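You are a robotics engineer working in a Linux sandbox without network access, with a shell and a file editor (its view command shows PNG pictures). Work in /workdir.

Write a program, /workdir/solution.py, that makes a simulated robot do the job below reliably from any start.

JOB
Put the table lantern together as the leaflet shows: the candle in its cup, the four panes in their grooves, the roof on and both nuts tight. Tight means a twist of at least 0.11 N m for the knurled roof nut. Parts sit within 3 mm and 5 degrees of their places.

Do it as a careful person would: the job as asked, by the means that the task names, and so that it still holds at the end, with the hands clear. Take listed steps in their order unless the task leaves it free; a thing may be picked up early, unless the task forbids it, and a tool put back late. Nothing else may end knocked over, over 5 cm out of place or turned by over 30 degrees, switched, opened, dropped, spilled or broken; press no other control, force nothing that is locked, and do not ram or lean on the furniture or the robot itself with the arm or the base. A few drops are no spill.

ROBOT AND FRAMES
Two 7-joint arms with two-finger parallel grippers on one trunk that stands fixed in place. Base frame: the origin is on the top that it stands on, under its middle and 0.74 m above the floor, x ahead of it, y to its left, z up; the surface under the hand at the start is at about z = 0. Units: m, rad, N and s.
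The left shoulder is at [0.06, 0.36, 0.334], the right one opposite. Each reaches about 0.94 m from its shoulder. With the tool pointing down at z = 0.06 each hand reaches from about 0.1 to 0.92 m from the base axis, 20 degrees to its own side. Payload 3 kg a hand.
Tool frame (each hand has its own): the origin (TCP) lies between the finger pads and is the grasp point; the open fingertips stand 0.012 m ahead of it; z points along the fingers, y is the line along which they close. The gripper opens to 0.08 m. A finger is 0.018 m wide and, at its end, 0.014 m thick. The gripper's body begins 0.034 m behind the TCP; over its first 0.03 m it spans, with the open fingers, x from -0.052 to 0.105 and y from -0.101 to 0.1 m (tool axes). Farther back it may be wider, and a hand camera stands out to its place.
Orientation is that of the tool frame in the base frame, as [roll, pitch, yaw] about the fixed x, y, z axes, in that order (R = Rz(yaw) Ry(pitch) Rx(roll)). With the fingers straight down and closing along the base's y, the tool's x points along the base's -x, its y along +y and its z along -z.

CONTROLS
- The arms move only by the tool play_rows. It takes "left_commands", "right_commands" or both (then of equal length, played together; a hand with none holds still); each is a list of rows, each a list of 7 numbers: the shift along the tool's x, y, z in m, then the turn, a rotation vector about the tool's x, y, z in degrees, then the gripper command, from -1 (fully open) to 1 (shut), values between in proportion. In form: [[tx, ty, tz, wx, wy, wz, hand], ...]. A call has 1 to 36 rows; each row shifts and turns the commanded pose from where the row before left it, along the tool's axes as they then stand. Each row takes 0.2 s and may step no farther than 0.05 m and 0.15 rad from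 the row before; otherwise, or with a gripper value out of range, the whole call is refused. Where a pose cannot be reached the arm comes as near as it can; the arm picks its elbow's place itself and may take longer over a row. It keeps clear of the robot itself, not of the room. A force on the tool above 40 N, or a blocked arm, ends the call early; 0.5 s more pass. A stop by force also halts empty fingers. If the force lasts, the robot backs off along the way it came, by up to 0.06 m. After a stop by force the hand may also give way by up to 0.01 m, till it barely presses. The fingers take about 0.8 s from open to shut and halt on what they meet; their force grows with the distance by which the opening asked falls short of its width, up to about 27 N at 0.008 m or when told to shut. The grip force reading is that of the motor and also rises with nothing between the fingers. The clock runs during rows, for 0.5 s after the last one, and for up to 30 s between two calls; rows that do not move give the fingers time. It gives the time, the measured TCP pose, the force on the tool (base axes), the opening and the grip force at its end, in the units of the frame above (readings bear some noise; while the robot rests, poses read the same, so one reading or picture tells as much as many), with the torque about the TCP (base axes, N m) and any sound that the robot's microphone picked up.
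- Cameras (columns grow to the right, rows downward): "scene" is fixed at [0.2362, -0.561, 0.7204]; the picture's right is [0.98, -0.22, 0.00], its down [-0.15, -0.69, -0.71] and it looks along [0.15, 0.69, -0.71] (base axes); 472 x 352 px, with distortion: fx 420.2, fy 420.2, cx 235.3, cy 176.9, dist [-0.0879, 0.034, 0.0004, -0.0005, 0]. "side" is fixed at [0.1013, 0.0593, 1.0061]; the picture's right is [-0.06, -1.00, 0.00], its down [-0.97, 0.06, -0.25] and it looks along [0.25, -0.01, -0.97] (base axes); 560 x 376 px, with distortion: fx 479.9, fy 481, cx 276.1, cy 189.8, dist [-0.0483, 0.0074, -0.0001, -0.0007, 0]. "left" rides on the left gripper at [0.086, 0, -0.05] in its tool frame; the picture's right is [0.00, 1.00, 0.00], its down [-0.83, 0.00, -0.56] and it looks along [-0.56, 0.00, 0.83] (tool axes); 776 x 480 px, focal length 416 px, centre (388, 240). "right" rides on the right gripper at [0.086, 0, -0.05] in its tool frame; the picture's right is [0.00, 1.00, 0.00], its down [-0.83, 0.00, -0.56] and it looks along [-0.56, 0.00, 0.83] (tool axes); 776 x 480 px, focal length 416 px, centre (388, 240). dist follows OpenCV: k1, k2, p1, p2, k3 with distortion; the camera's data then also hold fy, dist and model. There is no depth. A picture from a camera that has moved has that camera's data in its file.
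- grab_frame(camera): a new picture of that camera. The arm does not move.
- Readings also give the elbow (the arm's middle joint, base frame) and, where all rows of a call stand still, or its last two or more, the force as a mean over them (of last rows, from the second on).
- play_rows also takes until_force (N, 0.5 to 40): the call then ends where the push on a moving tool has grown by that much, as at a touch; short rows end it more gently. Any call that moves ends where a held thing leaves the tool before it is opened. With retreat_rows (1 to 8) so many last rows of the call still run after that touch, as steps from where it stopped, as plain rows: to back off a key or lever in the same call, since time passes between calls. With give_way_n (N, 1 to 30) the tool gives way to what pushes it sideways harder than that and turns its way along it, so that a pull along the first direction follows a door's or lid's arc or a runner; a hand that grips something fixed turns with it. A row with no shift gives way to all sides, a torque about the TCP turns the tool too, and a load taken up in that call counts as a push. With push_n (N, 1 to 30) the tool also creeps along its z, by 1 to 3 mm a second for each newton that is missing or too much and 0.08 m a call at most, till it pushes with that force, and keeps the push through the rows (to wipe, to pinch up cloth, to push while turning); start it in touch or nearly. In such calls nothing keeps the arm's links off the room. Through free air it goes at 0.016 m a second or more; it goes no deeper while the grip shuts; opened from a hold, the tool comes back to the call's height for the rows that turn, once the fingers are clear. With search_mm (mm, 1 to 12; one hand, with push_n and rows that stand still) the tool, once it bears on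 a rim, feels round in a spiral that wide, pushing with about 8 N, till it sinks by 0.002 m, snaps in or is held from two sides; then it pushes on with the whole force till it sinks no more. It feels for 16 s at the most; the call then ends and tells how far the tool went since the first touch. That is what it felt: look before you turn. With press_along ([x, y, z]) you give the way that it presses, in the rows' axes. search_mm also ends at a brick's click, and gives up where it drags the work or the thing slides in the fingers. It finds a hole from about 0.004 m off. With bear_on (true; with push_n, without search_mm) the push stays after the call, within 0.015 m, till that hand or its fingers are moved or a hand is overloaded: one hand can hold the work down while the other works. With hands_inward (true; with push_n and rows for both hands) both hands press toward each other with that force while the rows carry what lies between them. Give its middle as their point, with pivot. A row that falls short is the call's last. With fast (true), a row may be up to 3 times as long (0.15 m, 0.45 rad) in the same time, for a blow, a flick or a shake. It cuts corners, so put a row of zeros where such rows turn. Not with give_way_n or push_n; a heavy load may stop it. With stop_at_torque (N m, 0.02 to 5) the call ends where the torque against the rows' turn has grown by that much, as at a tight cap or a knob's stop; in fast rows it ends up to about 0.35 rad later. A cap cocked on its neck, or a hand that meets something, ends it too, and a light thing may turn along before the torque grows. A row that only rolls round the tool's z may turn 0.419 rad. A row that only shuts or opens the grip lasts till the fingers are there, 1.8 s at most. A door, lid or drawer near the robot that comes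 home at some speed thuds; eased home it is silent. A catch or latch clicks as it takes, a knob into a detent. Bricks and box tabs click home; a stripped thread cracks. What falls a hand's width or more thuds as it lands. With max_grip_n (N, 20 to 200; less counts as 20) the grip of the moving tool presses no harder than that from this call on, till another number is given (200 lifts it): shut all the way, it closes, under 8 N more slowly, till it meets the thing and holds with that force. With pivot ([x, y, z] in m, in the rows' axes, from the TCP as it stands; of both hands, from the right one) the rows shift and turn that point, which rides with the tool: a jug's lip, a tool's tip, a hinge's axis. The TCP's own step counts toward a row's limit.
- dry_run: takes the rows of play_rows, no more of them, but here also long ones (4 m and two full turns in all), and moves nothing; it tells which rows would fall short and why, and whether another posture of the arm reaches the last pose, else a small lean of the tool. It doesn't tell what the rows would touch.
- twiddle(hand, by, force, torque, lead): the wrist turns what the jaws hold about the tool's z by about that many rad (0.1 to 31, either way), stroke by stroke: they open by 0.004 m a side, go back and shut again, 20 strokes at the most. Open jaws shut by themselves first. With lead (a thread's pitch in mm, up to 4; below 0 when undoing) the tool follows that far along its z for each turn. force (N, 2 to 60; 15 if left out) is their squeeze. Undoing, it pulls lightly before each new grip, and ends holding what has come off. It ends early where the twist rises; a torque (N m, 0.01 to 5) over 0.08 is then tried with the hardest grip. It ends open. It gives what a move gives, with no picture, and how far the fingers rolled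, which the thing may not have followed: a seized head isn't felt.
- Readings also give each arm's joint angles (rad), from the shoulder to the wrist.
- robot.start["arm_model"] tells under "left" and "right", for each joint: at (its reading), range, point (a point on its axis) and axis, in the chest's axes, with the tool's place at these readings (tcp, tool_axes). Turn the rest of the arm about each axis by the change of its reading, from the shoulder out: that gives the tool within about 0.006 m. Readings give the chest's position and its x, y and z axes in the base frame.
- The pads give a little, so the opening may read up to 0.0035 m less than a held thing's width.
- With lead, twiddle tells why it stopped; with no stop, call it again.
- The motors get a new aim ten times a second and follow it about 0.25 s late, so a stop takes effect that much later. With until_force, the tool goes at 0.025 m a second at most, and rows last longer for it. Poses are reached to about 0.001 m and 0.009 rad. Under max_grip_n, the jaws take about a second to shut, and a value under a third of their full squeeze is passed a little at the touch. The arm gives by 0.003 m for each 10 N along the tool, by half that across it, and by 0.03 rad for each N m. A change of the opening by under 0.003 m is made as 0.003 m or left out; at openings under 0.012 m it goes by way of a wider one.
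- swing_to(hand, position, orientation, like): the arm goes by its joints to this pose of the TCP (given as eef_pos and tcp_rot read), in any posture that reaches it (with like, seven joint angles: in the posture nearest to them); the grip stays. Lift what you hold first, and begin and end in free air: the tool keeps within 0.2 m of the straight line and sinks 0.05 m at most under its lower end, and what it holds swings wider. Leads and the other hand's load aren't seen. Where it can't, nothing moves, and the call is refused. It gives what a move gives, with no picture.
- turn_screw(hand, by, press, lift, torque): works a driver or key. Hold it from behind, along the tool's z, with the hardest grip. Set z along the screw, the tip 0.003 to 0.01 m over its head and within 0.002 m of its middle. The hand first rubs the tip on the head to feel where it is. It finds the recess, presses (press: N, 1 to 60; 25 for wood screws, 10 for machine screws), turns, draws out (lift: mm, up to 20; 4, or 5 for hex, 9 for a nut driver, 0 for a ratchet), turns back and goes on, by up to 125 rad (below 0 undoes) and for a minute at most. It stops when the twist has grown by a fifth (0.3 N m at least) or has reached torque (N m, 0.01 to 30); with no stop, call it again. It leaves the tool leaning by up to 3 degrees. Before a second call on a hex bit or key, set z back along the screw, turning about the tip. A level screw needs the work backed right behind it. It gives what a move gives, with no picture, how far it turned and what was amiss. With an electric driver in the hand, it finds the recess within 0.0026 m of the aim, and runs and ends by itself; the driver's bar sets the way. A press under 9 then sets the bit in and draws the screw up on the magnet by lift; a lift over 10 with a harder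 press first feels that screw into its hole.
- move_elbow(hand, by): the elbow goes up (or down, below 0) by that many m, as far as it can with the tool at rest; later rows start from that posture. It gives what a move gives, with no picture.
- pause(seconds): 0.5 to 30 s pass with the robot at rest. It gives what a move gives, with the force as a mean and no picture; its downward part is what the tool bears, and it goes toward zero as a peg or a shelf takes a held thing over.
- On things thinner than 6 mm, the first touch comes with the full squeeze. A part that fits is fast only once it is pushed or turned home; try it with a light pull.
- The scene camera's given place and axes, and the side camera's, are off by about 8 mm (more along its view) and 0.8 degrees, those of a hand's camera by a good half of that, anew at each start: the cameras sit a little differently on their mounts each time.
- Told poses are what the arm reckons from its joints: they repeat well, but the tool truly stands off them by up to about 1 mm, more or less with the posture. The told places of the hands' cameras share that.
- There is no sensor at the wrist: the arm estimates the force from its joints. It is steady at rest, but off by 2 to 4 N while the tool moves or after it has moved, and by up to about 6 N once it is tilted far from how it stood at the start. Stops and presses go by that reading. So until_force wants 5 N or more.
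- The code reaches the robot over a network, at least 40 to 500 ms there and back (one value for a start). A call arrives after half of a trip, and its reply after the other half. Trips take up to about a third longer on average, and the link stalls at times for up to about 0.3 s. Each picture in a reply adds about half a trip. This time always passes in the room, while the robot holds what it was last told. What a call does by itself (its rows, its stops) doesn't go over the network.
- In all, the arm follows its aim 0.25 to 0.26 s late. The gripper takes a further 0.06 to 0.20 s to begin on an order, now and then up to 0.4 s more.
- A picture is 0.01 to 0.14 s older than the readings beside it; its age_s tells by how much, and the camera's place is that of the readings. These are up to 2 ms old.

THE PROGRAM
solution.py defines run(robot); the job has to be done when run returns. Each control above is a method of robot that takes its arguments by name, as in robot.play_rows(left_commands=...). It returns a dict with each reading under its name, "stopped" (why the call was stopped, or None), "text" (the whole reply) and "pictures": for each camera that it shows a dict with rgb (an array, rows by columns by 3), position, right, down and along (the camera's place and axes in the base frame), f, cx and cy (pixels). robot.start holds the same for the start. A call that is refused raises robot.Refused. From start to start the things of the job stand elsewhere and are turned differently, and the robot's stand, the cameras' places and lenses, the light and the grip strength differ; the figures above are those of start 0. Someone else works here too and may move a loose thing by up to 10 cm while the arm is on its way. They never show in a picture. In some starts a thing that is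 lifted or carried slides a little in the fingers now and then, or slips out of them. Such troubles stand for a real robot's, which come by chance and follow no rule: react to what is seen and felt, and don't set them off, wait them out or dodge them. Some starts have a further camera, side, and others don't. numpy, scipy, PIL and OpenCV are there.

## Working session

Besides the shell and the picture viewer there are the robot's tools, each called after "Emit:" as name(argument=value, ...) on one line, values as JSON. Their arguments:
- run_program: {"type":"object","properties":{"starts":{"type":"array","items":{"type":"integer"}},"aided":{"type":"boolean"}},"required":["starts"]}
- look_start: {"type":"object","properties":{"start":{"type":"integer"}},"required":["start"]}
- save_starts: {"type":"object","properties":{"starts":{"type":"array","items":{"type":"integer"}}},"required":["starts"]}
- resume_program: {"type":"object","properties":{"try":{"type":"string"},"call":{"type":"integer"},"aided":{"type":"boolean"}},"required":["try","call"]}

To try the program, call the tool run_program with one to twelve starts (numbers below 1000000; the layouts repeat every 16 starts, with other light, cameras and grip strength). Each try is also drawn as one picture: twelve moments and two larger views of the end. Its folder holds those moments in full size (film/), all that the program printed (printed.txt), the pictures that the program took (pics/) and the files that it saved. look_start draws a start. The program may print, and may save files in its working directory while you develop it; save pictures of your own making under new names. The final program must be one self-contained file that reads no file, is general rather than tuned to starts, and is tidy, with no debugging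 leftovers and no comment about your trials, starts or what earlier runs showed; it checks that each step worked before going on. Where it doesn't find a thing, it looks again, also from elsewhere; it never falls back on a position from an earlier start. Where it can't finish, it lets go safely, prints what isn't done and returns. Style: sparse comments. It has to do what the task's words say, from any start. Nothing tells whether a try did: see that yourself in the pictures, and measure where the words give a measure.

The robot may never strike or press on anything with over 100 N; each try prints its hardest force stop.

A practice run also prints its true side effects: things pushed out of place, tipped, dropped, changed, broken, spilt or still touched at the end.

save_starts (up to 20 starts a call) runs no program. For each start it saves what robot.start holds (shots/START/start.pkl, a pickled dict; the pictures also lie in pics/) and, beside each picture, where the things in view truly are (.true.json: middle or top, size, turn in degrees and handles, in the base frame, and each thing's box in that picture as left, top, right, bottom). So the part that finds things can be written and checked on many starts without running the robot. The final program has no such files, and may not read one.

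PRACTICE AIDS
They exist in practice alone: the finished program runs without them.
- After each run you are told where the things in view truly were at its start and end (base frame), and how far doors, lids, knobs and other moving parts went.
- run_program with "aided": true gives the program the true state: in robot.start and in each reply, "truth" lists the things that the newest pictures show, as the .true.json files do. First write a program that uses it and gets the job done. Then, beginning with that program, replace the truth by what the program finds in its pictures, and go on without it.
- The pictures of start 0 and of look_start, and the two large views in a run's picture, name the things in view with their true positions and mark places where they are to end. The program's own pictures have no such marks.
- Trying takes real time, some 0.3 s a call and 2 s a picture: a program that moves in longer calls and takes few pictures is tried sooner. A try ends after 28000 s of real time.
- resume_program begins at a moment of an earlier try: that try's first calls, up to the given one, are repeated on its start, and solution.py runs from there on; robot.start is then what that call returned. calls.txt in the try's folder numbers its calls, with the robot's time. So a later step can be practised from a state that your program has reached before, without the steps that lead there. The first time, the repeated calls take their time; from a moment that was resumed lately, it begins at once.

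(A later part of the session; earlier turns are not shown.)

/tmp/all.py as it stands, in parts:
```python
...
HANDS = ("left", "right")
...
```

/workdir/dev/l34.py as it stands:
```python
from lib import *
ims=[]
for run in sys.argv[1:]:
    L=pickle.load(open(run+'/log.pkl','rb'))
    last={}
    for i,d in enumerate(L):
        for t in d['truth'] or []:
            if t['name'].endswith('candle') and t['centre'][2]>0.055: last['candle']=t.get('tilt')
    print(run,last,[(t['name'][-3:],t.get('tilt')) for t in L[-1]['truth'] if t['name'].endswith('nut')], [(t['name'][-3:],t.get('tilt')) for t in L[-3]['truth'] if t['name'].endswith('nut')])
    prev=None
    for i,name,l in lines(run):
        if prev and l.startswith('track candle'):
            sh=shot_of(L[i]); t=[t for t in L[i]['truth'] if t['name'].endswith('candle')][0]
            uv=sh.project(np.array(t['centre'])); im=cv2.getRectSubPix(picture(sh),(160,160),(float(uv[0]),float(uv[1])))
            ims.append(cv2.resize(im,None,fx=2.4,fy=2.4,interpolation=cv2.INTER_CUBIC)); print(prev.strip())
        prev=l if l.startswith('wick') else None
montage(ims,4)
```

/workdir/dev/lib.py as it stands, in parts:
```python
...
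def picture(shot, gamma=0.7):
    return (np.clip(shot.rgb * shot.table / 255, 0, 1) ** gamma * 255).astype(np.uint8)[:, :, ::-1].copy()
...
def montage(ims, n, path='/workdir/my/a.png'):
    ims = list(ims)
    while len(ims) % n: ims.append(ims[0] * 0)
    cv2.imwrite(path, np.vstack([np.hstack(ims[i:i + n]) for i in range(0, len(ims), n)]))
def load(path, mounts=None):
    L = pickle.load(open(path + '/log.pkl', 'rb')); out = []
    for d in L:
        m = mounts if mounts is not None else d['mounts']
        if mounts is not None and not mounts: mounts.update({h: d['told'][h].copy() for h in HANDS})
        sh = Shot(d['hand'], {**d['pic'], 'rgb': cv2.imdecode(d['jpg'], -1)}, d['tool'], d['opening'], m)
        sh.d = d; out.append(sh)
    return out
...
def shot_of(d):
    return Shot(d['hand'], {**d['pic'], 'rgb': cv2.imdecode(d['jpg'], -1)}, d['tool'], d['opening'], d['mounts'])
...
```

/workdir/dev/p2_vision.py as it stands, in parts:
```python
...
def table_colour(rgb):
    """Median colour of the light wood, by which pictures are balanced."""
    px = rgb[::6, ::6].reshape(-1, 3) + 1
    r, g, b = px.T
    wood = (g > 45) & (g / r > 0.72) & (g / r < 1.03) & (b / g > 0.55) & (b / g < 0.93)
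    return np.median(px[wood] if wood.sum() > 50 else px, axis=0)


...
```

Emit:
run_program(starts=[73,76,77,78,79,80,81,82,83,84,85,86], aided=true)

```text
start 73: the program ran to its end; ended at 938 s after 675 calls; force stops 1, the hardest at 40 N; side effects: none; picture: runs/041_start73/film.png
truly, at the start (base frame, m): candle cup middle [0.488, 0.061, 0.013], turned 53.0 degrees; lantern candle middle [0.216, -0.005, 0.039], turned 106.0 degrees; amber pane middle [0.217, -0.204, 0.065], turned -119.0 degrees; amber pane middle [0.252, -0.223, 0.065], turned -119.0 degrees; amber pane middle [0.287, -0.242, 0.065], turned -119.0 degrees; amber pane middle [0.325, -0.264, 0.065], turned -119.0 degrees; lantern roof middle [0.388, 0.283, 0.029], turned -1.0 degrees; knurled roof nut middle [0.193, 0.133, 0.007], turned -38.0 degrees; knurled roof nut middle [0.237, 0.336, 0.007], turned -27.0 degrees; leaflet middle [0.663, 0.133, 0.133], turned -78.0 degrees; ashtray middle [0.669, 0.554, 0.018], turned -83.0 degrees; pane rack middle [0.271, -0.234, 0.013], turned -119.0 degrees; lantern frame middle [0.341, 0.012, 0.076], turned -83.0 degrees
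truly, at the end (base frame, m): candle cup middle [0.341, 0.011, 0.031], turned -141.0 degrees; lantern candle middle [0.341, 0.011, 0.061], turned 103.0 degrees; amber pane middle [0.335, 0.063, 0.078], turned -174.0 degrees; amber pane middle [0.347, -0.04, 0.078], turned 6.0 degrees; amber pane middle [0.29, 0.005, 0.078], turned -84.0 degrees; amber pane middle [0.393, 0.017, 0.078], turned -84.0 degrees; lantern roof middle [0.342, 0.011, 0.167], turned 97.0 degrees; knurled roof nut middle [0.401, -0.036, 0.148], turned 113.0 degrees; knurled roof nut middle [0.175, -0.219, 0.007], turned -95.0 degrees
the roof rests otherwise than expected
the right arm stopped: stopped in row 5 (right hand): the held thing left the tool; the commanded pose is now the measured one
the nut rests otherwise than expected
the left arm stopped: stopped in row 6 (left hand): the held thing left the tool; the commanded pose is now the measured one
the nut isn't where it was
the left arm stopped: stopped in row 9 (left hand): the force on the tool passed its limit at 40 N (the readings are from after the stop); the commanded pose is now the measured one
the left arm doesn't reach the nut this way
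the right arm doesn't reach the nut this way
the left arm stopped: stopped in row 9 (left hand): the force on the tool changed by as much as was asked; the commanded pose now lies on the row's line, as far along as the tool got
the left arm doesn't reach the nut this way
the right arm doesn't reach the nut this way
the left arm doesn't reach the nut this way
the right arm doesn't reach the nut this way
the right arm doesn't reach the nut this way
the left arm doesn't reach the nut this way
the left arm doesn't reach the nut this way
Giving up: the left arm doesn't reach the nut this way.
Not done: nut (1 of 2).

start 76: the program ran to its end; ended at 922 s after 614 calls; force stops 0; side effects: none; picture: runs/041_start76/film.png
truly, at the start (base frame, m): candle cup middle [0.429, -0.13, 0.013], turned 59.0 degrees; lantern candle middle [0.214, 0.087, 0.039], turned -134.0 degrees; amber pane middle [0.208, -0.271, 0.065], turned -89.0 degrees; amber pane middle [0.248, -0.27, 0.065], turned -89.0 degrees; amber pane middle [0.288, -0.269, 0.065], turned -89.0 degrees; amber pane middle [0.331, -0.268, 0.065], turned -89.0 degrees; lantern roof middle [0.353, 0.176, 0.029], turned 90.0 degrees; knurled roof nut middle [0.243, 0.255, 0.007], turned -53.0 degrees; knurled roof nut middle [0.057, 0.123, 0.007], turned 112.0 degrees; leaflet middle [0.617, 0.01, 0.133], turned -80.0 degrees; reserved sign middle [0.713, -0.532, 0.025], turned -85.0 degrees
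truly, at the end (base frame, m): candle cup middle [0.278, -0.07, 0.031], turned 115.0 degrees; lantern candle middle [0.277, -0.071, 0.061], turned -24.0 degrees; amber pane middle [0.273, -0.018, 0.078], turned -175.0 degrees; amber pane middle [0.33, -0.066, 0.078], turned -85.0 degrees; amber pane middle [0.284, -0.122, 0.078], turned 5.0 degrees; amber pane middle [0.227, -0.075, 0.078], turned -85.0 degrees; lantern roof middle [0.279, -0.071, 0.167], turned 95.0 degrees; knurled roof nut middle [0.22, -0.021, 0.148], turned -180.0 degrees; knurled roof nut middle [0.337, -0.119, 0.148], turned 15.0 degrees
the roof rests otherwise than expected
the left arm doesn't reach the nut this way
The lantern is assembled.

start 77: the program ran to its end; ended at 872 s after 549 calls; force stops 0; side effects: none; picture: runs/041_start77/film.png
truly, at the start (base frame, m): candle cup middle [0.453, -0.126, 0.013], turned 147.0 degrees; lantern candle middle [0.216, 0.086, 0.039], turned -126.0 degrees; amber pane middle [0.164, -0.24, 0.065], turned -99.0 degrees; amber pane middle [0.204, -0.246, 0.065], turned -99.0 degrees; amber pane middle [0.244, -0.253, 0.065], turned -99.0 degrees; amber pane middle [0.287, -0.259, 0.065], turned -99.0 degrees; lantern roof middle [0.393, 0.204, 0.029], turned 111.0 degrees; knurled roof nut middle [0.247, 0.248, 0.007], turned 155.0 degrees; knurled roof nut middle [0.432, -0.03, 0.007], turned -164.0 degrees; leaflet middle [0.668, -0.119, 0.133], turned -81.0 degrees; reserved sign middle [0.712, -0.565, 0.025], turned -91.0 degrees; lantern frame middle [0.332, -0.057, 0.076], turned -91.0 degrees; pane rack middle [0.226, -0.25, 0.013], turned -99.0 degrees; ashtray middle [0.732, 0.435, 0.018], turned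 -91.0 degrees
truly, at the end (base frame, m): candle cup middle [0.333, -0.057, 0.031], turned 11.0 degrees; lantern candle middle [0.332, -0.057, 0.061], turned 158.0 degrees; amber pane middle [0.334, -0.006, 0.078], turned 179.0 degrees; amber pane middle [0.384, -0.058, 0.078], turned -91.0 degrees; amber pane middle [0.332, -0.109, 0.078], turned 179.0 degrees; amber pane middle [0.281, -0.056, 0.078], turned -91.0 degrees; lantern roof middle [0.332, -0.058, 0.167], turned -91.0 degrees; knurled roof nut middle [0.279, -0.002, 0.148], turned 23.0 degrees; knurled roof nut middle [0.385, -0.112, 0.148], turned 144.0 degrees
the roof rests otherwise than expected
The lantern is assembled.

start 78: the program ran to its end; ended at 1052 s after 550 calls; force stops 0; side effects: none; picture: runs/041_start78/film.png
truly, at the start (base frame, m): candle cup middle [0.468, -0.023, 0.013], turned 36.0 degrees; lantern candle middle [0.453, 0.101, 0.039], turned -173.0 degrees; amber pane middle [0.342, -0.242, 0.065], turned -81.0 degrees; amber pane middle [0.381, -0.236, 0.065], turned -81.0 degrees; amber pane middle [0.421, -0.23, 0.065], turned -81.0 degrees; amber pane middle [0.464, -0.224, 0.065], turned -81.0 degrees; lantern roof middle [0.339, 0.362, 0.029], turned 102.0 degrees; knurled roof nut middle [0.272, 0.131, 0.007], turned 9.0 degrees; knurled roof nut middle [0.262, 0.18, 0.007], turned -77.0 degrees; leaflet middle [0.656, 0.094, 0.133], turned -95.0 degrees; ashtray middle [0.695, 0.491, 0.018], turned -90.0 degrees; pane rack middle [0.403, -0.233, 0.013], turned -81.0 degrees; lantern frame middle [0.31, -0.012, 0.076], turned -90.0 degrees
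truly, at the end (base frame, m): candle cup middle [0.31, -0.012, 0.031], turned -14.0 degrees; lantern candle middle [0.309, -0.012, 0.061], turned 43.0 degrees; amber pane middle [0.309, -0.064, 0.078], turned 0.0 degrees; amber pane middle [0.309, 0.04, 0.078], turned -180.0 degrees; amber pane middle [0.361, -0.011, 0.078], turned -90.0 degrees; amber pane middle [0.258, -0.013, 0.078], turned -90.0 degrees; lantern roof middle [0.31, -0.012, 0.167], turned 90.0 degrees; knurled roof nut middle [0.364, -0.066, 0.148], turned -146.0 degrees; knurled roof nut middle [0.255, 0.042, 0.148], turned -90.0 degrees
the roof rests otherwise than expected
The lantern is assembled.

start 79: the program ran to its end; ended at 839 s after 541 calls; force stops 0; side effects: none; picture: runs/041_start79/film.png
truly, at the start (base frame, m): candle cup middle [0.352, 0.427, 0.013], turned -123.0 degrees; lantern candle middle [0.33, 0.109, 0.039], turned -82.0 degrees; amber pane middle [0.291, -0.266, 0.065], turned -76.0 degrees; amber pane middle [0.329, -0.257, 0.065], turned -76.0 degrees; amber pane middle [0.368, -0.247, 0.065], turned -76.0 degrees; amber pane middle [0.41, -0.236, 0.065], turned -76.0 degrees; lantern roof middle [0.115, 0.159, 0.029], turned 39.0 degrees; knurled roof nut middle [0.253, 0.331, 0.007], turned 150.0 degrees; knurled roof nut middle [0.33, 0.225, 0.007], turned 29.0 degrees; leaflet middle [0.618, -0.054, 0.133], turned -96.0 degrees; pane rack middle [0.35, -0.251, 0.013], turned -76.0 degrees; lantern frame middle [0.31, -0.024, 0.076], turned -83.0 degrees; ashtray middle [0.64, 0.517, 0.018], turned -83.0 degrees
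truly, at the end (base frame, m): candle cup middle [0.309, -0.024, 0.031], turned 163.0 degrees; lantern candle middle [0.308, -0.024, 0.061], turned 35.0 degrees; amber pane middle [0.361, -0.019, 0.078], turned -84.0 degrees; amber pane middle [0.303, 0.028, 0.078], turned 6.0 degrees; amber pane middle [0.315, -0.076, 0.078], turned 6.0 degrees; amber pane middle [0.258, -0.03, 0.078], turned -84.0 degrees; lantern roof middle [0.31, -0.024, 0.167], turned 96.0 degrees; knurled roof nut middle [0.25, 0.024, 0.148], turned -18.0 degrees; knurled roof nut middle [0.369, -0.072, 0.148], turned -50.0 degrees
The lantern is assembled.

start 80: the program ran to its end; ended at 126 s after 70 calls; force stops 0; side effects: none; picture: runs/041_start80/film.png
truly, at the start (base frame, m): candle cup middle [0.334, 0.145, 0.013], turned -138.0 degrees; lantern candle middle [0.454, 0.104, 0.039], turned 139.0 degrees; amber pane middle [0.341, -0.192, 0.065], turned -88.0 degrees; amber pane middle [0.38, -0.19, 0.065], turned -88.0 degrees; amber pane middle [0.42, -0.188, 0.065], turned -88.0 degrees; amber pane middle [0.464, -0.186, 0.065], turned -88.0 degrees; lantern roof middle [0.329, 0.342, 0.029], turned -148.0 degrees; knurled roof nut middle [0.212, 0.108, 0.007], turned -120.0 degrees; knurled roof nut middle [0.351, 0.067, 0.007], turned 14.0 degrees; pane rack middle [0.402, -0.189, 0.013], turned -88.0 degrees; leaflet middle [0.631, 0.049, 0.133], turned -84.0 degrees; lantern frame middle [0.345, -0.032, 0.076], turned -85.0 degrees; ashtray middle [0.687, 0.501, 0.018], turned -85.0 degrees
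truly, at the end (base frame, m): candle cup middle [0.334, 0.145, 0.013], turned -138.0 degrees; lantern candle middle [0.454, 0.104, 0.039], turned 139.0 degrees; amber pane middle [0.341, -0.192, 0.065], turned -88.0 degrees; amber pane middle [0.38, -0.19, 0.065], turned -88.0 degrees; amber pane middle [0.42, -0.188, 0.065], turned -88.0 degrees; amber pane middle [0.464, -0.186, 0.065], turned -88.0 degrees; lantern roof middle [0.329, 0.342, 0.029], turned -148.0 degrees; knurled roof nut middle [0.212, 0.108, 0.007], turned -120.0 degrees; knurled roof nut middle [0.351, 0.067, 0.007], turned 14.0 degrees
Giving up: the frame wasn't found.
Not done: cup (1 of 1), candle (1 of 1), pane (4 of 4), roof (1 of 1), nut (2 of 2).

start 81: the program ran to its end; ended at 1114 s after 546 calls; force stops 0; side effects: none; picture: runs/041_start81/film.png
truly, at the start (base frame, m): candle cup middle [0.298, 0.099, 0.013], turned 33.0 degrees; lantern candle middle [0.09, -0.139, 0.039], turned 46.0 degrees; amber pane middle [0.242, -0.338, 0.065], turned -104.0 degrees; amber pane middle [0.281, -0.348, 0.065], turned -104.0 degrees; amber pane middle [0.32, -0.358, 0.065], turned -104.0 degrees; amber pane middle [0.362, -0.369, 0.065], turned -104.0 degrees; lantern roof middle [0.118, 0.176, 0.029], turned 113.0 degrees; knurled roof nut middle [0.41, 0.243, 0.007], turned -173.0 degrees; knurled roof nut middle [0.226, -0.229, 0.007], turned -59.0 degrees; leaflet middle [0.648, -0.132, 0.133], turned -69.0 degrees; lantern frame middle [0.335, -0.163, 0.076], turned -86.0 degrees; pane rack middle [0.302, -0.353, 0.013], turned -104.0 degrees
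truly, at the end (base frame, m): candle cup middle [0.335, -0.163, 0.031], turned -28.0 degrees; lantern candle middle [0.335, -0.164, 0.061], turned 95.0 degrees; amber pane middle [0.387, -0.159, 0.078], turned -86.0 degrees; amber pane middle [0.34, -0.215, 0.078], turned -176.0 degrees; amber pane middle [0.284, -0.167, 0.078], turned -86.0 degrees; amber pane middle [0.332, -0.111, 0.078], turned -176.0 degrees; lantern roof middle [0.335, -0.162, 0.167], turned 94.0 degrees; knurled roof nut middle [0.393, -0.213, 0.148], turned 52.0 degrees; knurled roof nut middle [0.277, -0.113, 0.148], turned -124.0 degrees
the roof rests otherwise than expected
The lantern is assembled.

start 82: the program ran to its end; ended at 858 s after 549 calls; force stops 0; side effects: none; picture: runs/041_start82/film.png
truly, at the start (base frame, m): candle cup middle [0.388, -0.184, 0.013], turned 62.0 degrees; lantern candle middle [0.215, 0.141, 0.039], turned 120.0 degrees; amber pane middle [0.203, -0.315, 0.065], turned -105.0 degrees; amber pane middle [0.242, -0.326, 0.065], turned -105.0 degrees; amber pane middle [0.281, -0.337, 0.065], turned -105.0 degrees; amber pane middle [0.323, -0.348, 0.065], turned -105.0 degrees; lantern roof middle [0.392, 0.211, 0.029], turned -129.0 degrees; knurled roof nut middle [0.14, 0.009, 0.007], turned -73.0 degrees; knurled roof nut middle [0.088, -0.016, 0.007], turned -19.0 degrees; leaflet middle [0.633, -0.094, 0.133], turned -88.0 degrees; lantern frame middle [0.308, -0.074, 0.076], turned -85.0 degrees; pane rack middle [0.263, -0.332, 0.013], turned -105.0 degrees; reserved sign middle [0.737, -0.541, 0.025], turned -85.0 degrees
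truly, at the end (base frame, m): candle cup middle [0.308, -0.074, 0.031], turned -168.0 degrees; lantern candle middle [0.307, -0.074, 0.061], turned 61.0 degrees; amber pane middle [0.312, -0.126, 0.078], turned 4.0 degrees; amber pane middle [0.304, -0.022, 0.078], turned -176.0 degrees; amber pane middle [0.359, -0.069, 0.078], turned -86.0 degrees; amber pane middle [0.256, -0.078, 0.078], turned -86.0 degrees; lantern roof middle [0.308, -0.074, 0.167], turned -86.0 degrees; knurled roof nut middle [0.25, -0.023, 0.148], turned 52.0 degrees; knurled roof nut middle [0.366, -0.123, 0.148], turned -26.0 degrees
The lantern is assembled.

start 83: the program ran to its end; ended at 840 s after 543 calls; force stops 0; side effects: none; picture: runs/041_start83/film.png
truly, at the start (base frame, m): candle cup middle [0.126, -0.213, 0.013], turned -58.0 degrees; lantern candle middle [0.486, -0.224, 0.039], turned 113.0 degrees; amber pane middle [0.314, -0.348, 0.065], turned -104.0 degrees; amber pane middle [0.353, -0.358, 0.065], turned -104.0 degrees; amber pane middle [0.392, -0.367, 0.065], turned -104.0 degrees; amber pane middle [0.434, -0.377, 0.065], turned -104.0 degrees; lantern roof middle [0.333, 0.009, 0.029], turned 24.0 degrees; knurled roof nut middle [0.22, 0.086, 0.007], turned -132.0 degrees; knurled roof nut middle [0.382, 0.206, 0.007], turned -171.0 degrees; pane rack middle [0.374, -0.363, 0.013], turned -104.0 degrees; leaflet middle [0.664, -0.195, 0.133], turned -99.0 degrees; reserved sign middle [0.643, -0.712, 0.025], turned -96.0 degrees; ashtray middle [0.744, 0.283, 0.018], turned -96.0 degrees; lantern frame middle [0.306, -0.175, 0.076], turned -96.0 degrees
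truly, at the end (base frame, m): candle cup middle [0.306, -0.175, 0.031], turned -109.0 degrees; lantern candle middle [0.306, -0.174, 0.061], turned 167.0 degrees; amber pane middle [0.3, -0.227, 0.078], turned -6.0 degrees; amber pane middle [0.254, -0.17, 0.078], turned -96.0 degrees; amber pane middle [0.311, -0.124, 0.078], turned -6.0 degrees; amber pane middle [0.358, -0.18, 0.078], turned -96.0 degrees; lantern roof middle [0.305, -0.174, 0.167], turned 84.0 degrees; knurled roof nut middle [0.354, -0.234, 0.148], turned 38.0 degrees; knurled roof nut middle [0.258, -0.116, 0.148], turned 116.0 degrees
The lantern is assembled.

start 84: the program ran to its end; ended at 1172 s after 617 calls; force stops 0; side effects: none; picture: runs/041_start84/film.png
truly, at the start (base frame, m): candle cup middle [0.207, -0.309, 0.013], turned 100.0 degrees; lantern candle middle [0.181, -0.023, 0.039], turned 131.0 degrees; amber pane middle [0.358, -0.367, 0.065], turned -88.0 degrees; amber pane middle [0.398, -0.365, 0.065], turned -88.0 degrees; amber pane middle [0.438, -0.364, 0.065], turned -88.0 degrees; amber pane middle [0.481, -0.362, 0.065], turned -88.0 degrees; lantern roof middle [0.451, -0.025, 0.029], turned -59.0 degrees; knurled roof nut middle [0.261, -0.069, 0.007], turned 10.0 degrees; knurled roof nut middle [0.34, 0.092, 0.007], turned 79.0 degrees; leaflet middle [0.69, -0.189, 0.133], turned -98.0 degrees; pane rack middle [0.419, -0.365, 0.013], turned -88.0 degrees; lantern frame middle [0.325, -0.188, 0.076], turned -95.0 degrees; reserved sign middle [0.67, -0.72, 0.025], turned -95.0 degrees
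truly, at the end (base frame, m): candle cup middle [0.325, -0.188, 0.031], turned -103.0 degrees; lantern candle middle [0.325, -0.189, 0.061], turned 78.0 degrees; amber pane middle [0.274, -0.184, 0.078], turned 85.0 degrees; amber pane middle [0.321, -0.24, 0.078], turned -5.0 degrees; amber pane middle [0.329, -0.137, 0.078], turned 175.0 degrees; amber pane middle [0.377, -0.192, 0.078], turned 85.0 degrees; lantern roof middle [0.325, -0.188, 0.167], turned -95.0 degrees; knurled roof nut middle [0.276, -0.13, 0.148], turned -22.0 degrees; knurled roof nut middle [0.375, -0.246, 0.148], turned 36.0 degrees
the left arm stopped: stopped in row 4 (left hand): the held thing left the tool; the commanded pose is now the measured one
the candle rests otherwise than expected
the candle rests otherwise than expected
the candle rests otherwise than expected
the candle rests otherwise than expected
the candle rests otherwise than expected
the roof rests otherwise than expected
the left arm stopped: fell short
The lantern is assembled.

start 85: the program ran to its end; ended at 929 s after 562 calls; force stops 0; side effects: none; picture: runs/041_start85/film.png
truly, at the start (base frame, m): candle cup middle [0.138, 0.074, 0.013], turned 56.0 degrees; lantern candle middle [0.495, 0.037, 0.039], turned -14.0 degrees; amber pane middle [0.145, -0.146, 0.065], turned -101.0 degrees; amber pane middle [0.184, -0.154, 0.065], turned -101.0 degrees; amber pane middle [0.223, -0.161, 0.065], turned -101.0 degrees; amber pane middle [0.266, -0.169, 0.065], turned -101.0 degrees; lantern roof middle [0.464, 0.203, 0.029], turned 2.0 degrees; knurled roof nut middle [0.154, 0.133, 0.007], turned -108.0 degrees; knurled roof nut middle [0.247, 0.32, 0.007], turned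 19.0 degrees; leaflet middle [0.697, 0.07, 0.133], turned -90.0 degrees; ashtray middle [0.724, 0.552, 0.018], turned -90.0 degrees; lantern frame middle [0.331, 0.055, 0.076], turned -90.0 degrees
truly, at the end (base frame, m): candle cup middle [0.33, 0.055, 0.031], turned -96.0 degrees; lantern candle middle [0.33, 0.054, 0.061], turned -124.0 degrees; amber pane middle [0.331, 0.107, 0.078], turned 179.0 degrees; amber pane middle [0.382, 0.054, 0.078], turned -91.0 degrees; amber pane middle [0.33, 0.003, 0.078], turned -1.0 degrees; amber pane middle [0.279, 0.055, 0.078], turned -91.0 degrees; lantern roof middle [0.33, 0.055, 0.167], turned -91.0 degrees; knurled roof nut middle [0.383, 0.0, 0.148], turned 22.0 degrees; knurled roof nut middle [0.277, 0.11, 0.148], turned -172.0 degrees
The lantern is assembled.

start 86: the program ran to its end; ended at 1030 s after 570 calls; force stops 0; side effects: none; picture: runs/041_start86/film.png
truly, at the start (base frame, m): candle cup middle [0.189, -0.193, 0.013], turned 85.0 degrees; lantern candle middle [0.23, 0.161, 0.039], turned 171.0 degrees; amber pane middle [0.416, -0.369, 0.065], turned -58.0 degrees; amber pane middle [0.45, -0.348, 0.065], turned -58.0 degrees; amber pane middle [0.484, -0.327, 0.065], turned -58.0 degrees; amber pane middle [0.521, -0.304, 0.065], turned -58.0 degrees; lantern roof middle [0.431, 0.028, 0.029], turned 117.0 degrees; knurled roof nut middle [0.289, 0.204, 0.007], turned -83.0 degrees; knurled roof nut middle [0.394, 0.232, 0.007], turned 175.0 degrees; leaflet middle [0.667, -0.075, 0.133], turned -80.0 degrees; pane rack middle [0.469, -0.336, 0.013], turned -58.0 degrees; ashtray middle [0.664, 0.378, 0.018], turned -83.0 degrees
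truly, at the end (base frame, m): candle cup middle [0.338, -0.165, 0.031], turned -54.0 degrees; lantern candle middle [0.338, -0.165, 0.061], turned -74.0 degrees; amber pane middle [0.286, -0.171, 0.078], turned 97.0 degrees; amber pane middle [0.331, -0.114, 0.078], turned 7.0 degrees; amber pane middle [0.389, -0.158, 0.078], turned -83.0 degrees; amber pane middle [0.344, -0.216, 0.078], turned -173.0 degrees; lantern roof middle [0.337, -0.166, 0.167], turned 97.0 degrees; knurled roof nut middle [0.398, -0.212, 0.148], turned -53.0 degrees; knurled roof nut middle [0.277, -0.118, 0.148], turned -75.0 degrees
the left arm stopped: stopped in row 5 (left hand): the held thing left the tool; the commanded pose is now the measured one
the cup rests otherwise than expected
the roof rests otherwise than expected
The lantern is assembled.
```

```bash
cd /workdir && grep -E "calibr|pic" runs/041_start80/debug.txt | cut -c1-160 | head -40; python3 dev/sum.py runs/041_start73 | tail -16 | sed 's/xxxxxxxxxx*/x…/' | cut -c1-260;  grep -E "wick|track candle|plan candle" runs/041_start84/debug.txt | cut -c1-120; cd dev; python3 l34.py ../runs/041_start84 | head -1; cp ../my/a.png ../my/b.png; python3 - <<'E'
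from lib import *
L=pickle.load(open('../runs/041_start80/log.pkl','rb'))
S=[shot_of(d) for d in L]
for s in S[:12]: print(s.hand,s.table)
montage([cv2.resize(picture(s,1),None,fx=0.5,fy=0.5) for s in S[:12]],4)
E
```

```text
   pic 0 call 9 left assemble/survey/overview
   pic 1 call 11 left assemble/survey/overview
   pic 2 call 14 left assemble/survey/calibrate
   pic 3 call 16 left assemble/survey/calibrate
   pic 4 call 18 left assemble/survey/calibrate
   pic 5 call 20 left assemble/survey/calibrate
calibrated left [344.2  -32.38  -0.  ] 95.36903891164442 0.912826899128269 [ 90.47  -1.91 -50.24] [np.float32(1.0), np.float32(0.0)]
   pic 6 call 26 right assemble/survey/overview
   pic 7 call 28 right assemble/survey/overview
   pic 8 call 30 right assemble/survey/overview
   pic 9 call 32 right assemble/survey/overview
   pic 10 call 34 right assemble/survey/overview
   pic 11 call 36 right assemble/survey/overview
   pic 12 call 39 right assemble/survey/calibrate
   pic 13 call 41 right assemble/survey/calibrate
   pic 14 call 43 right assemble/survey/calibrate
   pic 15 call 45 right assemble/survey/calibrate
calibrated right [329.51 340.91  -0.  ] 31.800994210203054 0.25303030303030305 [ 83.35   4.65 -58.56] [np.float32(0.0), np.float32(0.0)]
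   pic 16 call 48 right assemble/survey/overview
   pic 17 call 50 right assemble/survey/overview
   pic 18 call 52 right assemble/survey/overview
   pic 19 call 54 right assemble/survey/overview
   pic 20 call 56 right assemble/survey/overview
   pic 21 call 58 right assemble/survey/overview
   pic 22 call 61 right assemble/survey/calibrate
   pic 23 call 63 right assemble/survey/calibrate
   pic 24 call 65 right assemble/survey/calibrate
   pic 25 call 67 right assemble/survey/calibrate
calibrated right [329.46 340.91  -0.  ] 31.898837914796037 0.2521432173474534 [ 82.87   4.96 -58.76] [np.float32(0.0), np.float32(0.0)]
nut r 2.38 f5 L0: n(-0.5,0.1;0.99) nf(-1.9,-0.1;1.0) sh(0.3,-0.3,1.1) v0.92 n(-2.2,0.7;0.88) tw25(0.22,0.7)
nut r 1.7 f135 L0: n(-0.3,-0.2;0.89) <SETBACK the right arm stopped: stopped in row 5 (right hand): the held thing left the tool; the commanded pose is now the measured one>
nut r 1.71 f155 L0: tr-nut0.0 <SETBACK the nut rests otherwise than expected>
nut l 11.77 f37 L-45: n(0.3,0.5;0.73) <set down [160. -20. 0.]> <SETBACK the left arm stopped: stopped in row 6 (left hand): the held thing left the tool; the commanded pose is now the measured one>
nut l 1.77 f145 L0: tr-nut0.0 <SETBACK the nut isn't where it was> nut
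nut l 3.99 f-120 L0: n(-0.6,-0.0;0.99) <SETBACK the left arm stopped: stopped in row 9 (left hand): the force on the tool passed its limit at 40 N (the readings are from after the stop); the commanded pose is now the measured one>
nut l 12.11 f150 L-10:x… <SETBACK the left arm doesn't reach the nut this way>
nut r 17.66 f150 L-10:x… <SETBACK the right arm doesn't reach the nut this way>
nut l 7.49 f-120 L0: n(-0.2,0.3;0.99) <SETBACK the left arm stopped: stopped in row 9 (left hand): the force on the tool changed by as much as was asked; the commanded pose now lies on the row's line, as far along as the tool got>
nut l 23.32 f150 L-10:x… <SETBACK the left arm doesn't reach the nut this way>
nut r 28.56 f150 L-10:x… <SETBACK the right arm doesn't reach the nut this way>
nut l 35.01 f150 L-10:x… <SETBACK the left arm doesn't reach the nut this way>
nut r 39.67 f150 L-10:x… <SETBACK the right arm doesn't reach the nut this way>
nut r 9.23 f-120 L10:x… <SETBACK the right arm doesn't reach the nut this way>
nut l 46.03 f150 L-10:x… <SETBACK the left arm doesn't reach the nut this way>
nut l 56.61 f150 L-10:x… <SETBACK the left arm doesn't reach the nut this way> <GAVE UP the left arm doesn't reach the nut this way>
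plan candle 0.38 left [180.9 -23.6  60. ] 155 0
track candle [179.74 -22.95   0.  ] 0.0 moved [-1.16  0.65 -0.  ] 0.81
plan candle 0.38 left [180.2  -22.75  60.  ] 155 0
track candle [181.23 -19.19   0.  ] -0.0 moved [1.03 3.57 0.  ] 0.02
track candle [208.01   0.57   0.  ] 0.0 moved [27.81 23.32 -0.  ] 0.21
track candle [225.45  31.53  -0.  ] -0.0 moved [45.25 54.29 -0.  ] 0.44
wick [np.float32(0.183), np.float32(0.007)]
track candle [190.27  -5.32  18.  ] -119.73 moved [10.07 17.43 18.  ] 0.95
plan candle 11.63 right [218.56  44.17  18.  ] 60 -45
wick [np.float32(0.142), np.float32(0.181)]
track candle [229.78  61.94  18.  ] -119.69 moved [39.5  67.26  0.  ] 0.93
plan candle 13.07 left [201.52  12.43  18.  ] -120 -45
wick [np.float32(0.092), np.float32(1.351)]
track candle [190.59  -6.09  18.  ] -119.63 moved [-39.18 -68.02   0.  ] 0.95
plan candle 11.63 right [218.83  43.43  18.  ] 60 -45
wick [np.float32(0.1), np.float32(0.157)]
track candle [229.87  62.3   18.  ] -119.65 moved [39.28 68.39  0.  ] 0.93
plan candle 13.07 left [201.65  12.77  18.  ] -120 -45
wick [np.float32(0.025), np.float32(0.77)]
track candle [190.65  -6.37  18.  ] -119.67 moved [-39.22 -68.67   0.  ] 0.97
plan candle 11.63 right [218.92  43.12  18.  ] 60 -45
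wick [np.float32(0.323), np.float32(0.178)]
track candle [191.08  -5.6   18.  ] -119.81 moved [0.43 0.77 0.  ] 0.93
plan candle 1.38 left [240.  40.  60.] 165 0
track candle [238.42  39.54  -0.  ] -180.0 moved [-1.58 -0.46 -0.  ] 0.72
../runs/041_start84 {'candle': 0} [('nut', 0), ('nut', 0)] [('nut', 0), ('nut', 0)]
left [165. 148. 121.]
left [168. 150. 122.]
left [134. 118.  96.]
left [151. 135. 109.]
left [159. 142. 115.]
left [141. 126. 102.]
right [256. 199. 160.]
right [110.   82.   75.5]
right [223. 128.  81.]
right [97. 71. 66.]
right [211. 119.  75.]
right [256. 203. 165.]
```

View /workdir/my/a.png

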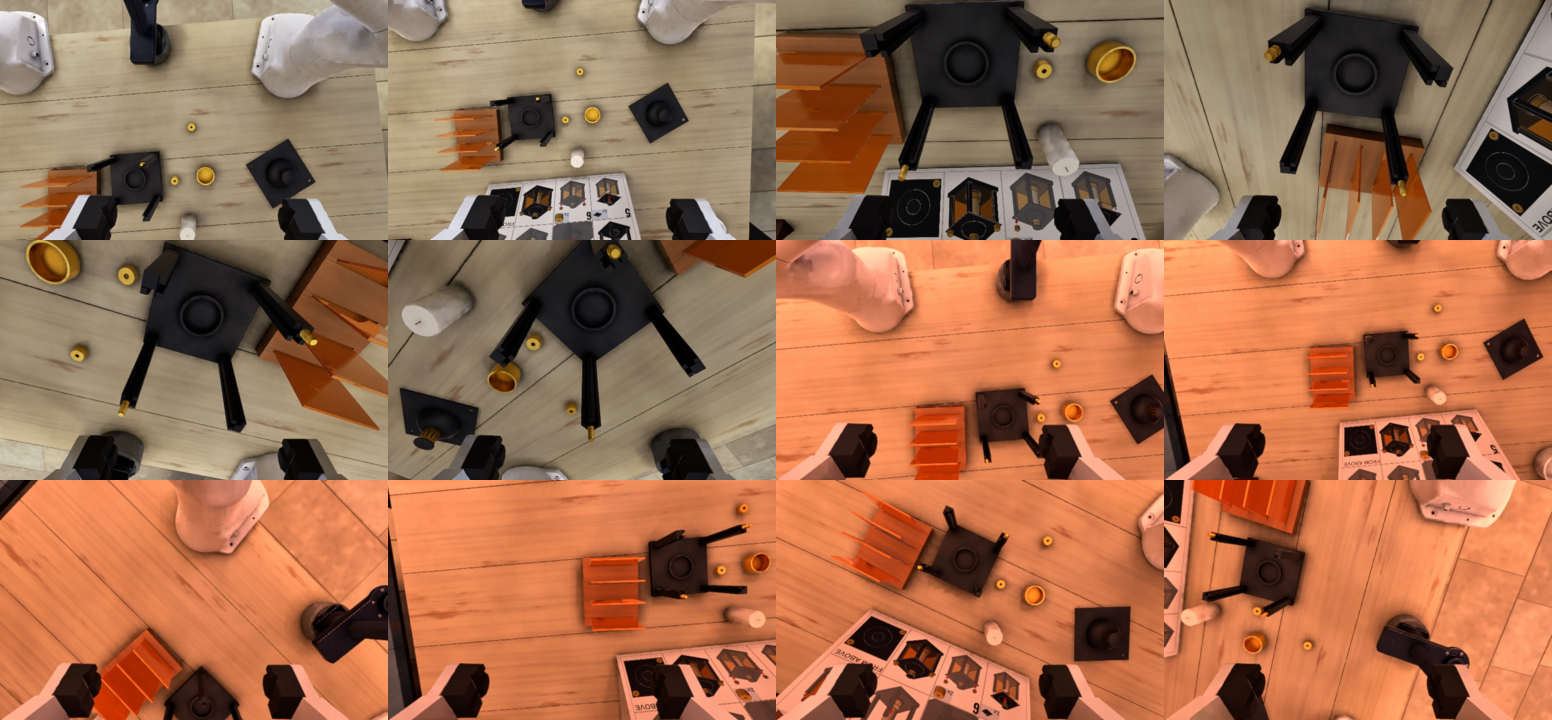

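```bash
cd /workdir/dev && cat > l42.py <<'E'
from lib import *
R=[]
for d in sorted(glob.glob('../shots/*'),key=lambda s:int(s.split('/')[-1])):
    st=pickle.load(open(d+'/start.pkl','rb'))
    for c,p in st['pictures'].items():
        px=np.asarray(p['rgb'],float)[::4,::4].reshape(-1,3); m=np.median(px[px.sum(1)>np.percentile(px.sum(1),30)],axis=0)
        R.append((int(d.split('/')[-1]),c,m,m[1]/m[0],m[2]/m[1],(px.max(1)>252).mean()))
print(len(R))
H=[r for r in R if r[1] in HANDS]
print(np.percentile([r[3] for r in H],[0,1,5,50,95,99,100]),np.percentile([r[4] for r in H],[0,1,5,50,95,99,100]),np.percentile([r[2][1] for r in H],[0,1,5,50,95,99,100]))
for r in R:
    if not (0.8<r[3]<1.0 and 0.7<r[4]<0.98) and r[1]!='scene' or r[5]>0.15: print(r[0],r[1],r[2],round(r[3],2),round(r[4],2),round(r[5],2))
E
python3 l42.py
```

```text
316
[0.59 0.81 0.84 0.88 0.94 0.97 0.97] [0.65 0.72 0.76 0.8  0.95 0.99 1.  ] [ 76.    88.41 115.85 143.   167.   174.43 190.  ]
12 left [170. 165. 164.] 0.97 0.99 0.0
39 left [96. 76. 57.] 0.79 0.75 0.0
60 left [177. 167. 164.] 0.94 0.98 0.0
74 left [169. 158. 155.] 0.93 0.98 0.0
76 left [160. 154. 154.] 0.96 1.0 0.0
80 right [254. 150.  97.] 0.59 0.65 0.4
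102 right [156. 138.  96.] 0.88 0.7 0.0
```

Emit:
save_starts(starts=[108,109,110,111,112,113,114,115,116,117,118,119,120,121,122,123,124,125,126,127])

```text
shots/108: start.pkl, pics/000_scene.true.json, pics/000_right.true.json, pics/000_left.true.json, pics/000_side.true.json
shots/109: start.pkl, pics/000_scene.true.json, pics/000_right.true.json, pics/000_left.true.json, pics/000_side.true.json
shots/110: start.pkl, pics/000_scene.true.json, pics/000_right.true.json, pics/000_left.true.json, pics/000_side.true.json
shots/111: start.pkl, pics/000_scene.true.json, pics/000_right.true.json, pics/000_left.true.json, pics/000_side.true.json
shots/112: start.pkl, pics/000_scene.true.json, pics/000_right.true.json, pics/000_left.true.json, pics/000_side.true.json
shots/113: start.pkl, pics/000_scene.true.json, pics/000_right.true.json, pics/000_left.true.json, pics/000_side.true.json
shots/114: start.pkl, pics/000_scene.true.json, pics/000_right.true.json, pics/000_left.true.json, pics/000_side.true.json
shots/115: start.pkl, pics/000_scene.true.json, pics/000_right.true.json, pics/000_left.true.json, pics/000_side.true.json
shots/116: start.pkl, pics/000_scene.true.json, pics/000_right.true.json, pics/000_left.true.json, pics/000_side.true.json
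shots/117: start.pkl, pics/000_scene.true.json, pics/000_right.true.json, pics/000_left.true.json, pics/000_side.true.json
shots/118: start.pkl, pics/000_scene.true.json, pics/000_right.true.json, pics/000_left.true.json, pics/000_side.true.json
shots/119: start.pkl, pics/000_scene.true.json, pics/000_right.true.json, pics/000_left.true.json, pics/000_side.true.json
shots/120: start.pkl, pics/000_scene.true.json, pics/000_right.true.json, pics/000_left.true.json, pics/000_side.true.json
shots/121: start.pkl, pics/000_scene.true.json, pics/000_right.true.json, pics/000_left.true.json, pics/000_side.true.json
shots/122: start.pkl, pics/000_scene.true.json, pics/000_right.true.json, pics/000_left.true.json, pics/000_side.true.json
shots/123: start.pkl, pics/000_scene.true.json, pics/000_right.true.json, pics/000_left.true.json, pics/000_side.true.json
shots/124: start.pkl, pics/000_scene.true.json, pics/000_right.true.json, pics/000_left.true.json, pics/000_side.true.json
shots/125: start.pkl, pics/000_scene.true.json, pics/000_right.true.json, pics/000_left.true.json, pics/000_side.true.json
shots/126: start.pkl, pics/000_scene.true.json, pics/000_right.true.json, pics/000_left.true.json, pics/000_side.true.json
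shots/127: start.pkl, pics/000_scene.true.json, pics/000_right.true.json, pics/000_left.true.json, pics/000_side.true.json
```

Emit:
save_starts(starts=[128,129,130,131,132,133,134,135,136,137,138,139,140,141,142,143,144,145,146,147])

```text
shots/128: start.pkl, pics/000_scene.true.json, pics/000_right.true.json, pics/000_left.true.json, pics/000_side.true.json
shots/129: start.pkl, pics/000_scene.true.json, pics/000_right.true.json, pics/000_left.true.json, pics/000_side.true.json
shots/130: start.pkl, pics/000_scene.true.json, pics/000_right.true.json, pics/000_left.true.json, pics/000_side.true.json
shots/131: start.pkl, pics/000_scene.true.json, pics/000_right.true.json, pics/000_left.true.json, pics/000_side.true.json
shots/132: start.pkl, pics/000_scene.true.json, pics/000_right.true.json, pics/000_left.true.json, pics/000_side.true.json
shots/133: start.pkl, pics/000_scene.true.json, pics/000_right.true.json, pics/000_left.true.json, pics/000_side.true.json
shots/134: start.pkl, pics/000_scene.true.json, pics/000_right.true.json, pics/000_left.true.json, pics/000_side.true.json
shots/135: start.pkl, pics/000_scene.true.json, pics/000_right.true.json, pics/000_left.true.json, pics/000_side.true.json
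shots/136: start.pkl, pics/000_scene.true.json, pics/000_right.true.json, pics/000_left.true.json, pics/000_side.true.json
shots/137: start.pkl, pics/000_scene.true.json, pics/000_right.true.json, pics/000_left.true.json, pics/000_side.true.json
shots/138: start.pkl, pics/000_scene.true.json, pics/000_right.true.json, pics/000_left.true.json, pics/000_side.true.json
shots/139: start.pkl, pics/000_scene.true.json, pics/000_right.true.json, pics/000_left.true.json, pics/000_side.true.json
shots/140: start.pkl, pics/000_scene.true.json, pics/000_right.true.json, pics/000_left.true.json, pics/000_side.true.json
shots/141: start.pkl, pics/000_scene.true.json, pics/000_right.true.json, pics/000_left.true.json, pics/000_side.true.json
shots/142: start.pkl, pics/000_scene.true.json, pics/000_right.true.json, pics/000_left.true.json, pics/000_side.true.json
shots/143: start.pkl, pics/000_scene.true.json, pics/000_right.true.json, pics/000_left.true.json, pics/000_side.true.json
shots/144: start.pkl, pics/000_scene.true.json, pics/000_right.true.json, pics/000_left.true.json, pics/000_side.true.json
shots/145: start.pkl, pics/000_scene.true.json, pics/000_right.true.json, pics/000_left.true.json, pics/000_side.true.json
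shots/146: start.pkl, pics/000_scene.true.json, pics/000_right.true.json, pics/000_left.true.json, pics/000_side.true.json
shots/147: start.pkl, pics/000_scene.true.json, pics/000_right.true.json, pics/000_left.true.json, pics/000_side.true.json
```

Emit:
save_starts(starts=[148,149,150,151,152,153,154,155,156,157,158,159,160,161,162,163,164,165,166,167])

```text
shots/148: start.pkl, pics/000_scene.true.json, pics/000_right.true.json, pics/000_left.true.json, pics/000_side.true.json
shots/149: start.pkl, pics/000_scene.true.json, pics/000_right.true.json, pics/000_left.true.json, pics/000_side.true.json
shots/150: start.pkl, pics/000_scene.true.json, pics/000_right.true.json, pics/000_left.true.json, pics/000_side.true.json
shots/151: start.pkl, pics/000_scene.true.json, pics/000_right.true.json, pics/000_left.true.json, pics/000_side.true.json
shots/152: start.pkl, pics/000_scene.true.json, pics/000_right.true.json, pics/000_left.true.json, pics/000_side.true.json
shots/153: start.pkl, pics/000_scene.true.json, pics/000_right.true.json, pics/000_left.true.json, pics/000_side.true.json
shots/154: start.pkl, pics/000_scene.true.json, pics/000_right.true.json, pics/000_left.true.json, pics/000_side.true.json
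shots/155: start.pkl, pics/000_scene.true.json, pics/000_right.true.json, pics/000_left.true.json, pics/000_side.true.json
shots/156: start.pkl, pics/000_scene.true.json, pics/000_right.true.json, pics/000_left.true.json, pics/000_side.true.json
shots/157: start.pkl, pics/000_scene.true.json, pics/000_right.true.json, pics/000_left.true.json, pics/000_side.true.json
shots/158: start.pkl, pics/000_scene.true.json, pics/000_right.true.json, pics/000_left.true.json, pics/000_side.true.json
shots/159: start.pkl, pics/000_scene.true.json, pics/000_right.true.json, pics/000_left.true.json, pics/000_side.true.json
shots/160: start.pkl, pics/000_scene.true.json, pics/000_right.true.json, pics/000_left.true.json, pics/000_side.true.json
shots/161: start.pkl, pics/000_scene.true.json, pics/000_right.true.json, pics/000_left.true.json, pics/000_side.true.json
shots/162: start.pkl, pics/000_scene.true.json, pics/000_right.true.json, pics/000_left.true.json, pics/000_side.true.json
shots/163: start.pkl, pics/000_scene.true.json, pics/000_right.true.json, pics/000_left.true.json, pics/000_side.true.json
shots/164: start.pkl, pics/000_scene.true.json, pics/000_right.true.json, pics/000_left.true.json, pics/000_side.true.json
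shots/165: start.pkl, pics/000_scene.true.json, pics/000_right.true.json, pics/000_left.true.json, pics/000_side.true.json
shots/166: start.pkl, pics/000_scene.true.json, pics/000_right.true.json, pics/000_left.true.json, pics/000_side.true.json
shots/167: start.pkl, pics/000_scene.true.json, pics/000_right.true.json, pics/000_left.true.json, pics/000_side.true.json
```

Emit:
save_starts(starts=[168,169,170,171,172,173,174,175,176,177,178,179,180,181,182,183,184,185,186,187])

```text
shots/168: start.pkl, pics/000_scene.true.json, pics/000_right.true.json, pics/000_left.true.json, pics/000_side.true.json
shots/169: start.pkl, pics/000_scene.true.json, pics/000_right.true.json, pics/000_left.true.json, pics/000_side.true.json
shots/170: start.pkl, pics/000_scene.true.json, pics/000_right.true.json, pics/000_left.true.json, pics/000_side.true.json
shots/171: start.pkl, pics/000_scene.true.json, pics/000_right.true.json, pics/000_left.true.json, pics/000_side.true.json
shots/172: start.pkl, pics/000_scene.true.json, pics/000_right.true.json, pics/000_left.true.json, pics/000_side.true.json
shots/173: start.pkl, pics/000_scene.true.json, pics/000_right.true.json, pics/000_left.true.json, pics/000_side.true.json
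shots/174: start.pkl, pics/000_scene.true.json, pics/000_right.true.json, pics/000_left.true.json, pics/000_side.true.json
shots/175: start.pkl, pics/000_scene.true.json, pics/000_right.true.json, pics/000_left.true.json, pics/000_side.true.json
shots/176: start.pkl, pics/000_scene.true.json, pics/000_right.true.json, pics/000_left.true.json, pics/000_side.true.json
shots/177: start.pkl, pics/000_scene.true.json, pics/000_right.true.json, pics/000_left.true.json, pics/000_side.true.json
shots/178: start.pkl, pics/000_scene.true.json, pics/000_right.true.json, pics/000_left.true.json, pics/000_side.true.json
shots/179: start.pkl, pics/000_scene.true.json, pics/000_right.true.json, pics/000_left.true.json, pics/000_side.true.json
shots/180: start.pkl, pics/000_scene.true.json, pics/000_right.true.json, pics/000_left.true.json, pics/000_side.true.json
shots/181: start.pkl, pics/000_scene.true.json, pics/000_right.true.json, pics/000_left.true.json, pics/000_side.true.json
shots/182: start.pkl, pics/000_scene.true.json, pics/000_right.true.json, pics/000_left.true.json, pics/000_side.true.json
shots/183: start.pkl, pics/000_scene.true.json, pics/000_right.true.json, pics/000_left.true.json, pics/000_side.true.json
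shots/184: start.pkl, pics/000_scene.true.json, pics/000_right.true.json, pics/000_left.true.json, pics/000_side.true.json
shots/185: start.pkl, pics/000_scene.true.json, pics/000_right.true.json, pics/000_left.true.json, pics/000_side.true.json
shots/186: start.pkl, pics/000_scene.true.json, pics/000_right.true.json, pics/000_left.true.json, pics/000_side.true.json
shots/187: start.pkl, pics/000_scene.true.json, pics/000_right.true.json, pics/000_left.true.json, pics/000_side.true.json
```

```bash
cd /workdir/dev && python3 l42.py; python3 - <<'E'
from lib import *
# spread of the table's colour within each run, per hand
for run in sorted(glob.glob('../runs/041_*'))[3:8]:
    L=pickle.load(open(run+'/log.pkl','rb'))
    for h in HANDS:
        M=np.array([table_colour(cv2.imdecode(d['jpg'],-1).astype(np.float32)) for d in L if d['hand']==h])
        print(run[-2:],h,np.percentile(M[:,1],[0,50,100]),np.percentile(M[:,1]/M[:,0],[0,50,100]),np.percentile(M[:,2]/M[:,1],[0,50,100]))
E
```

```text
636
[0.59 0.82 0.84 0.89 0.94 0.97 1.01] [0.65 0.74 0.76 0.8  0.95 0.99 1.01] [ 76.    94.68 116.85 142.   167.   186.98 192.  ]
12 left [170. 165. 164.] 0.97 0.99 0.0
39 left [96. 76. 57.] 0.79 0.75 0.0
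60 left [177. 167. 164.] 0.94 0.98 0.0
74 left [169. 158. 155.] 0.93 0.98 0.0
76 left [160. 154. 154.] 0.96 1.0 0.0
80 right [254. 150.  97.] 0.59 0.65 0.4
102 right [156. 138.  96.] 0.88 0.7 0.0
124 left [157. 146. 145.] 0.93 0.99 0.0
136 right [185. 143. 105.] 0.77 0.73 0.0
138 left [150. 145. 144.] 0.97 0.99 0.0
152 left [120. 114. 112.] 0.95 0.98 0.0
153 right [155. 156. 137.] 1.01 0.88 0.0
170 left [156. 146. 147.] 0.94 1.01 0.0
78 left [ 97. 116. 127.] [0.84 0.85 0.86] [0.77 0.77 0.8 ]
78 right [ 81. 116. 139.] [0.85 0.87 0.88] [0.76 0.78 0.81]
79 left [101.  128.5 147. ] [0.86 0.87 0.88] [0.75 0.78 0.8 ]
79 right [112.  133.5 147. ] [0.86 0.88 0.9 ] [0.77 0.79 0.8 ]
80 left [118.  138.5 150. ] [0.88 0.89 0.9 ] [0.81 0.81 0.82]
80 right [ 71.  109.5 203. ] [0.56 0.57 0.79] [0.62 0.64 0.93]
81 left [119. 138. 154.] [0.87 0.88 0.91] [0.76 0.78 0.82]
81 right [ 99. 121. 141.] [0.87 0.88 0.9 ] [0.77 0.8  0.81]
82 left [ 93. 127. 146.] [0.79 0.8  0.82] [0.72 0.75 0.77]
82 right [100. 117. 143.] [0.89 0.9  0.92] [0.81 0.81 0.83]
```

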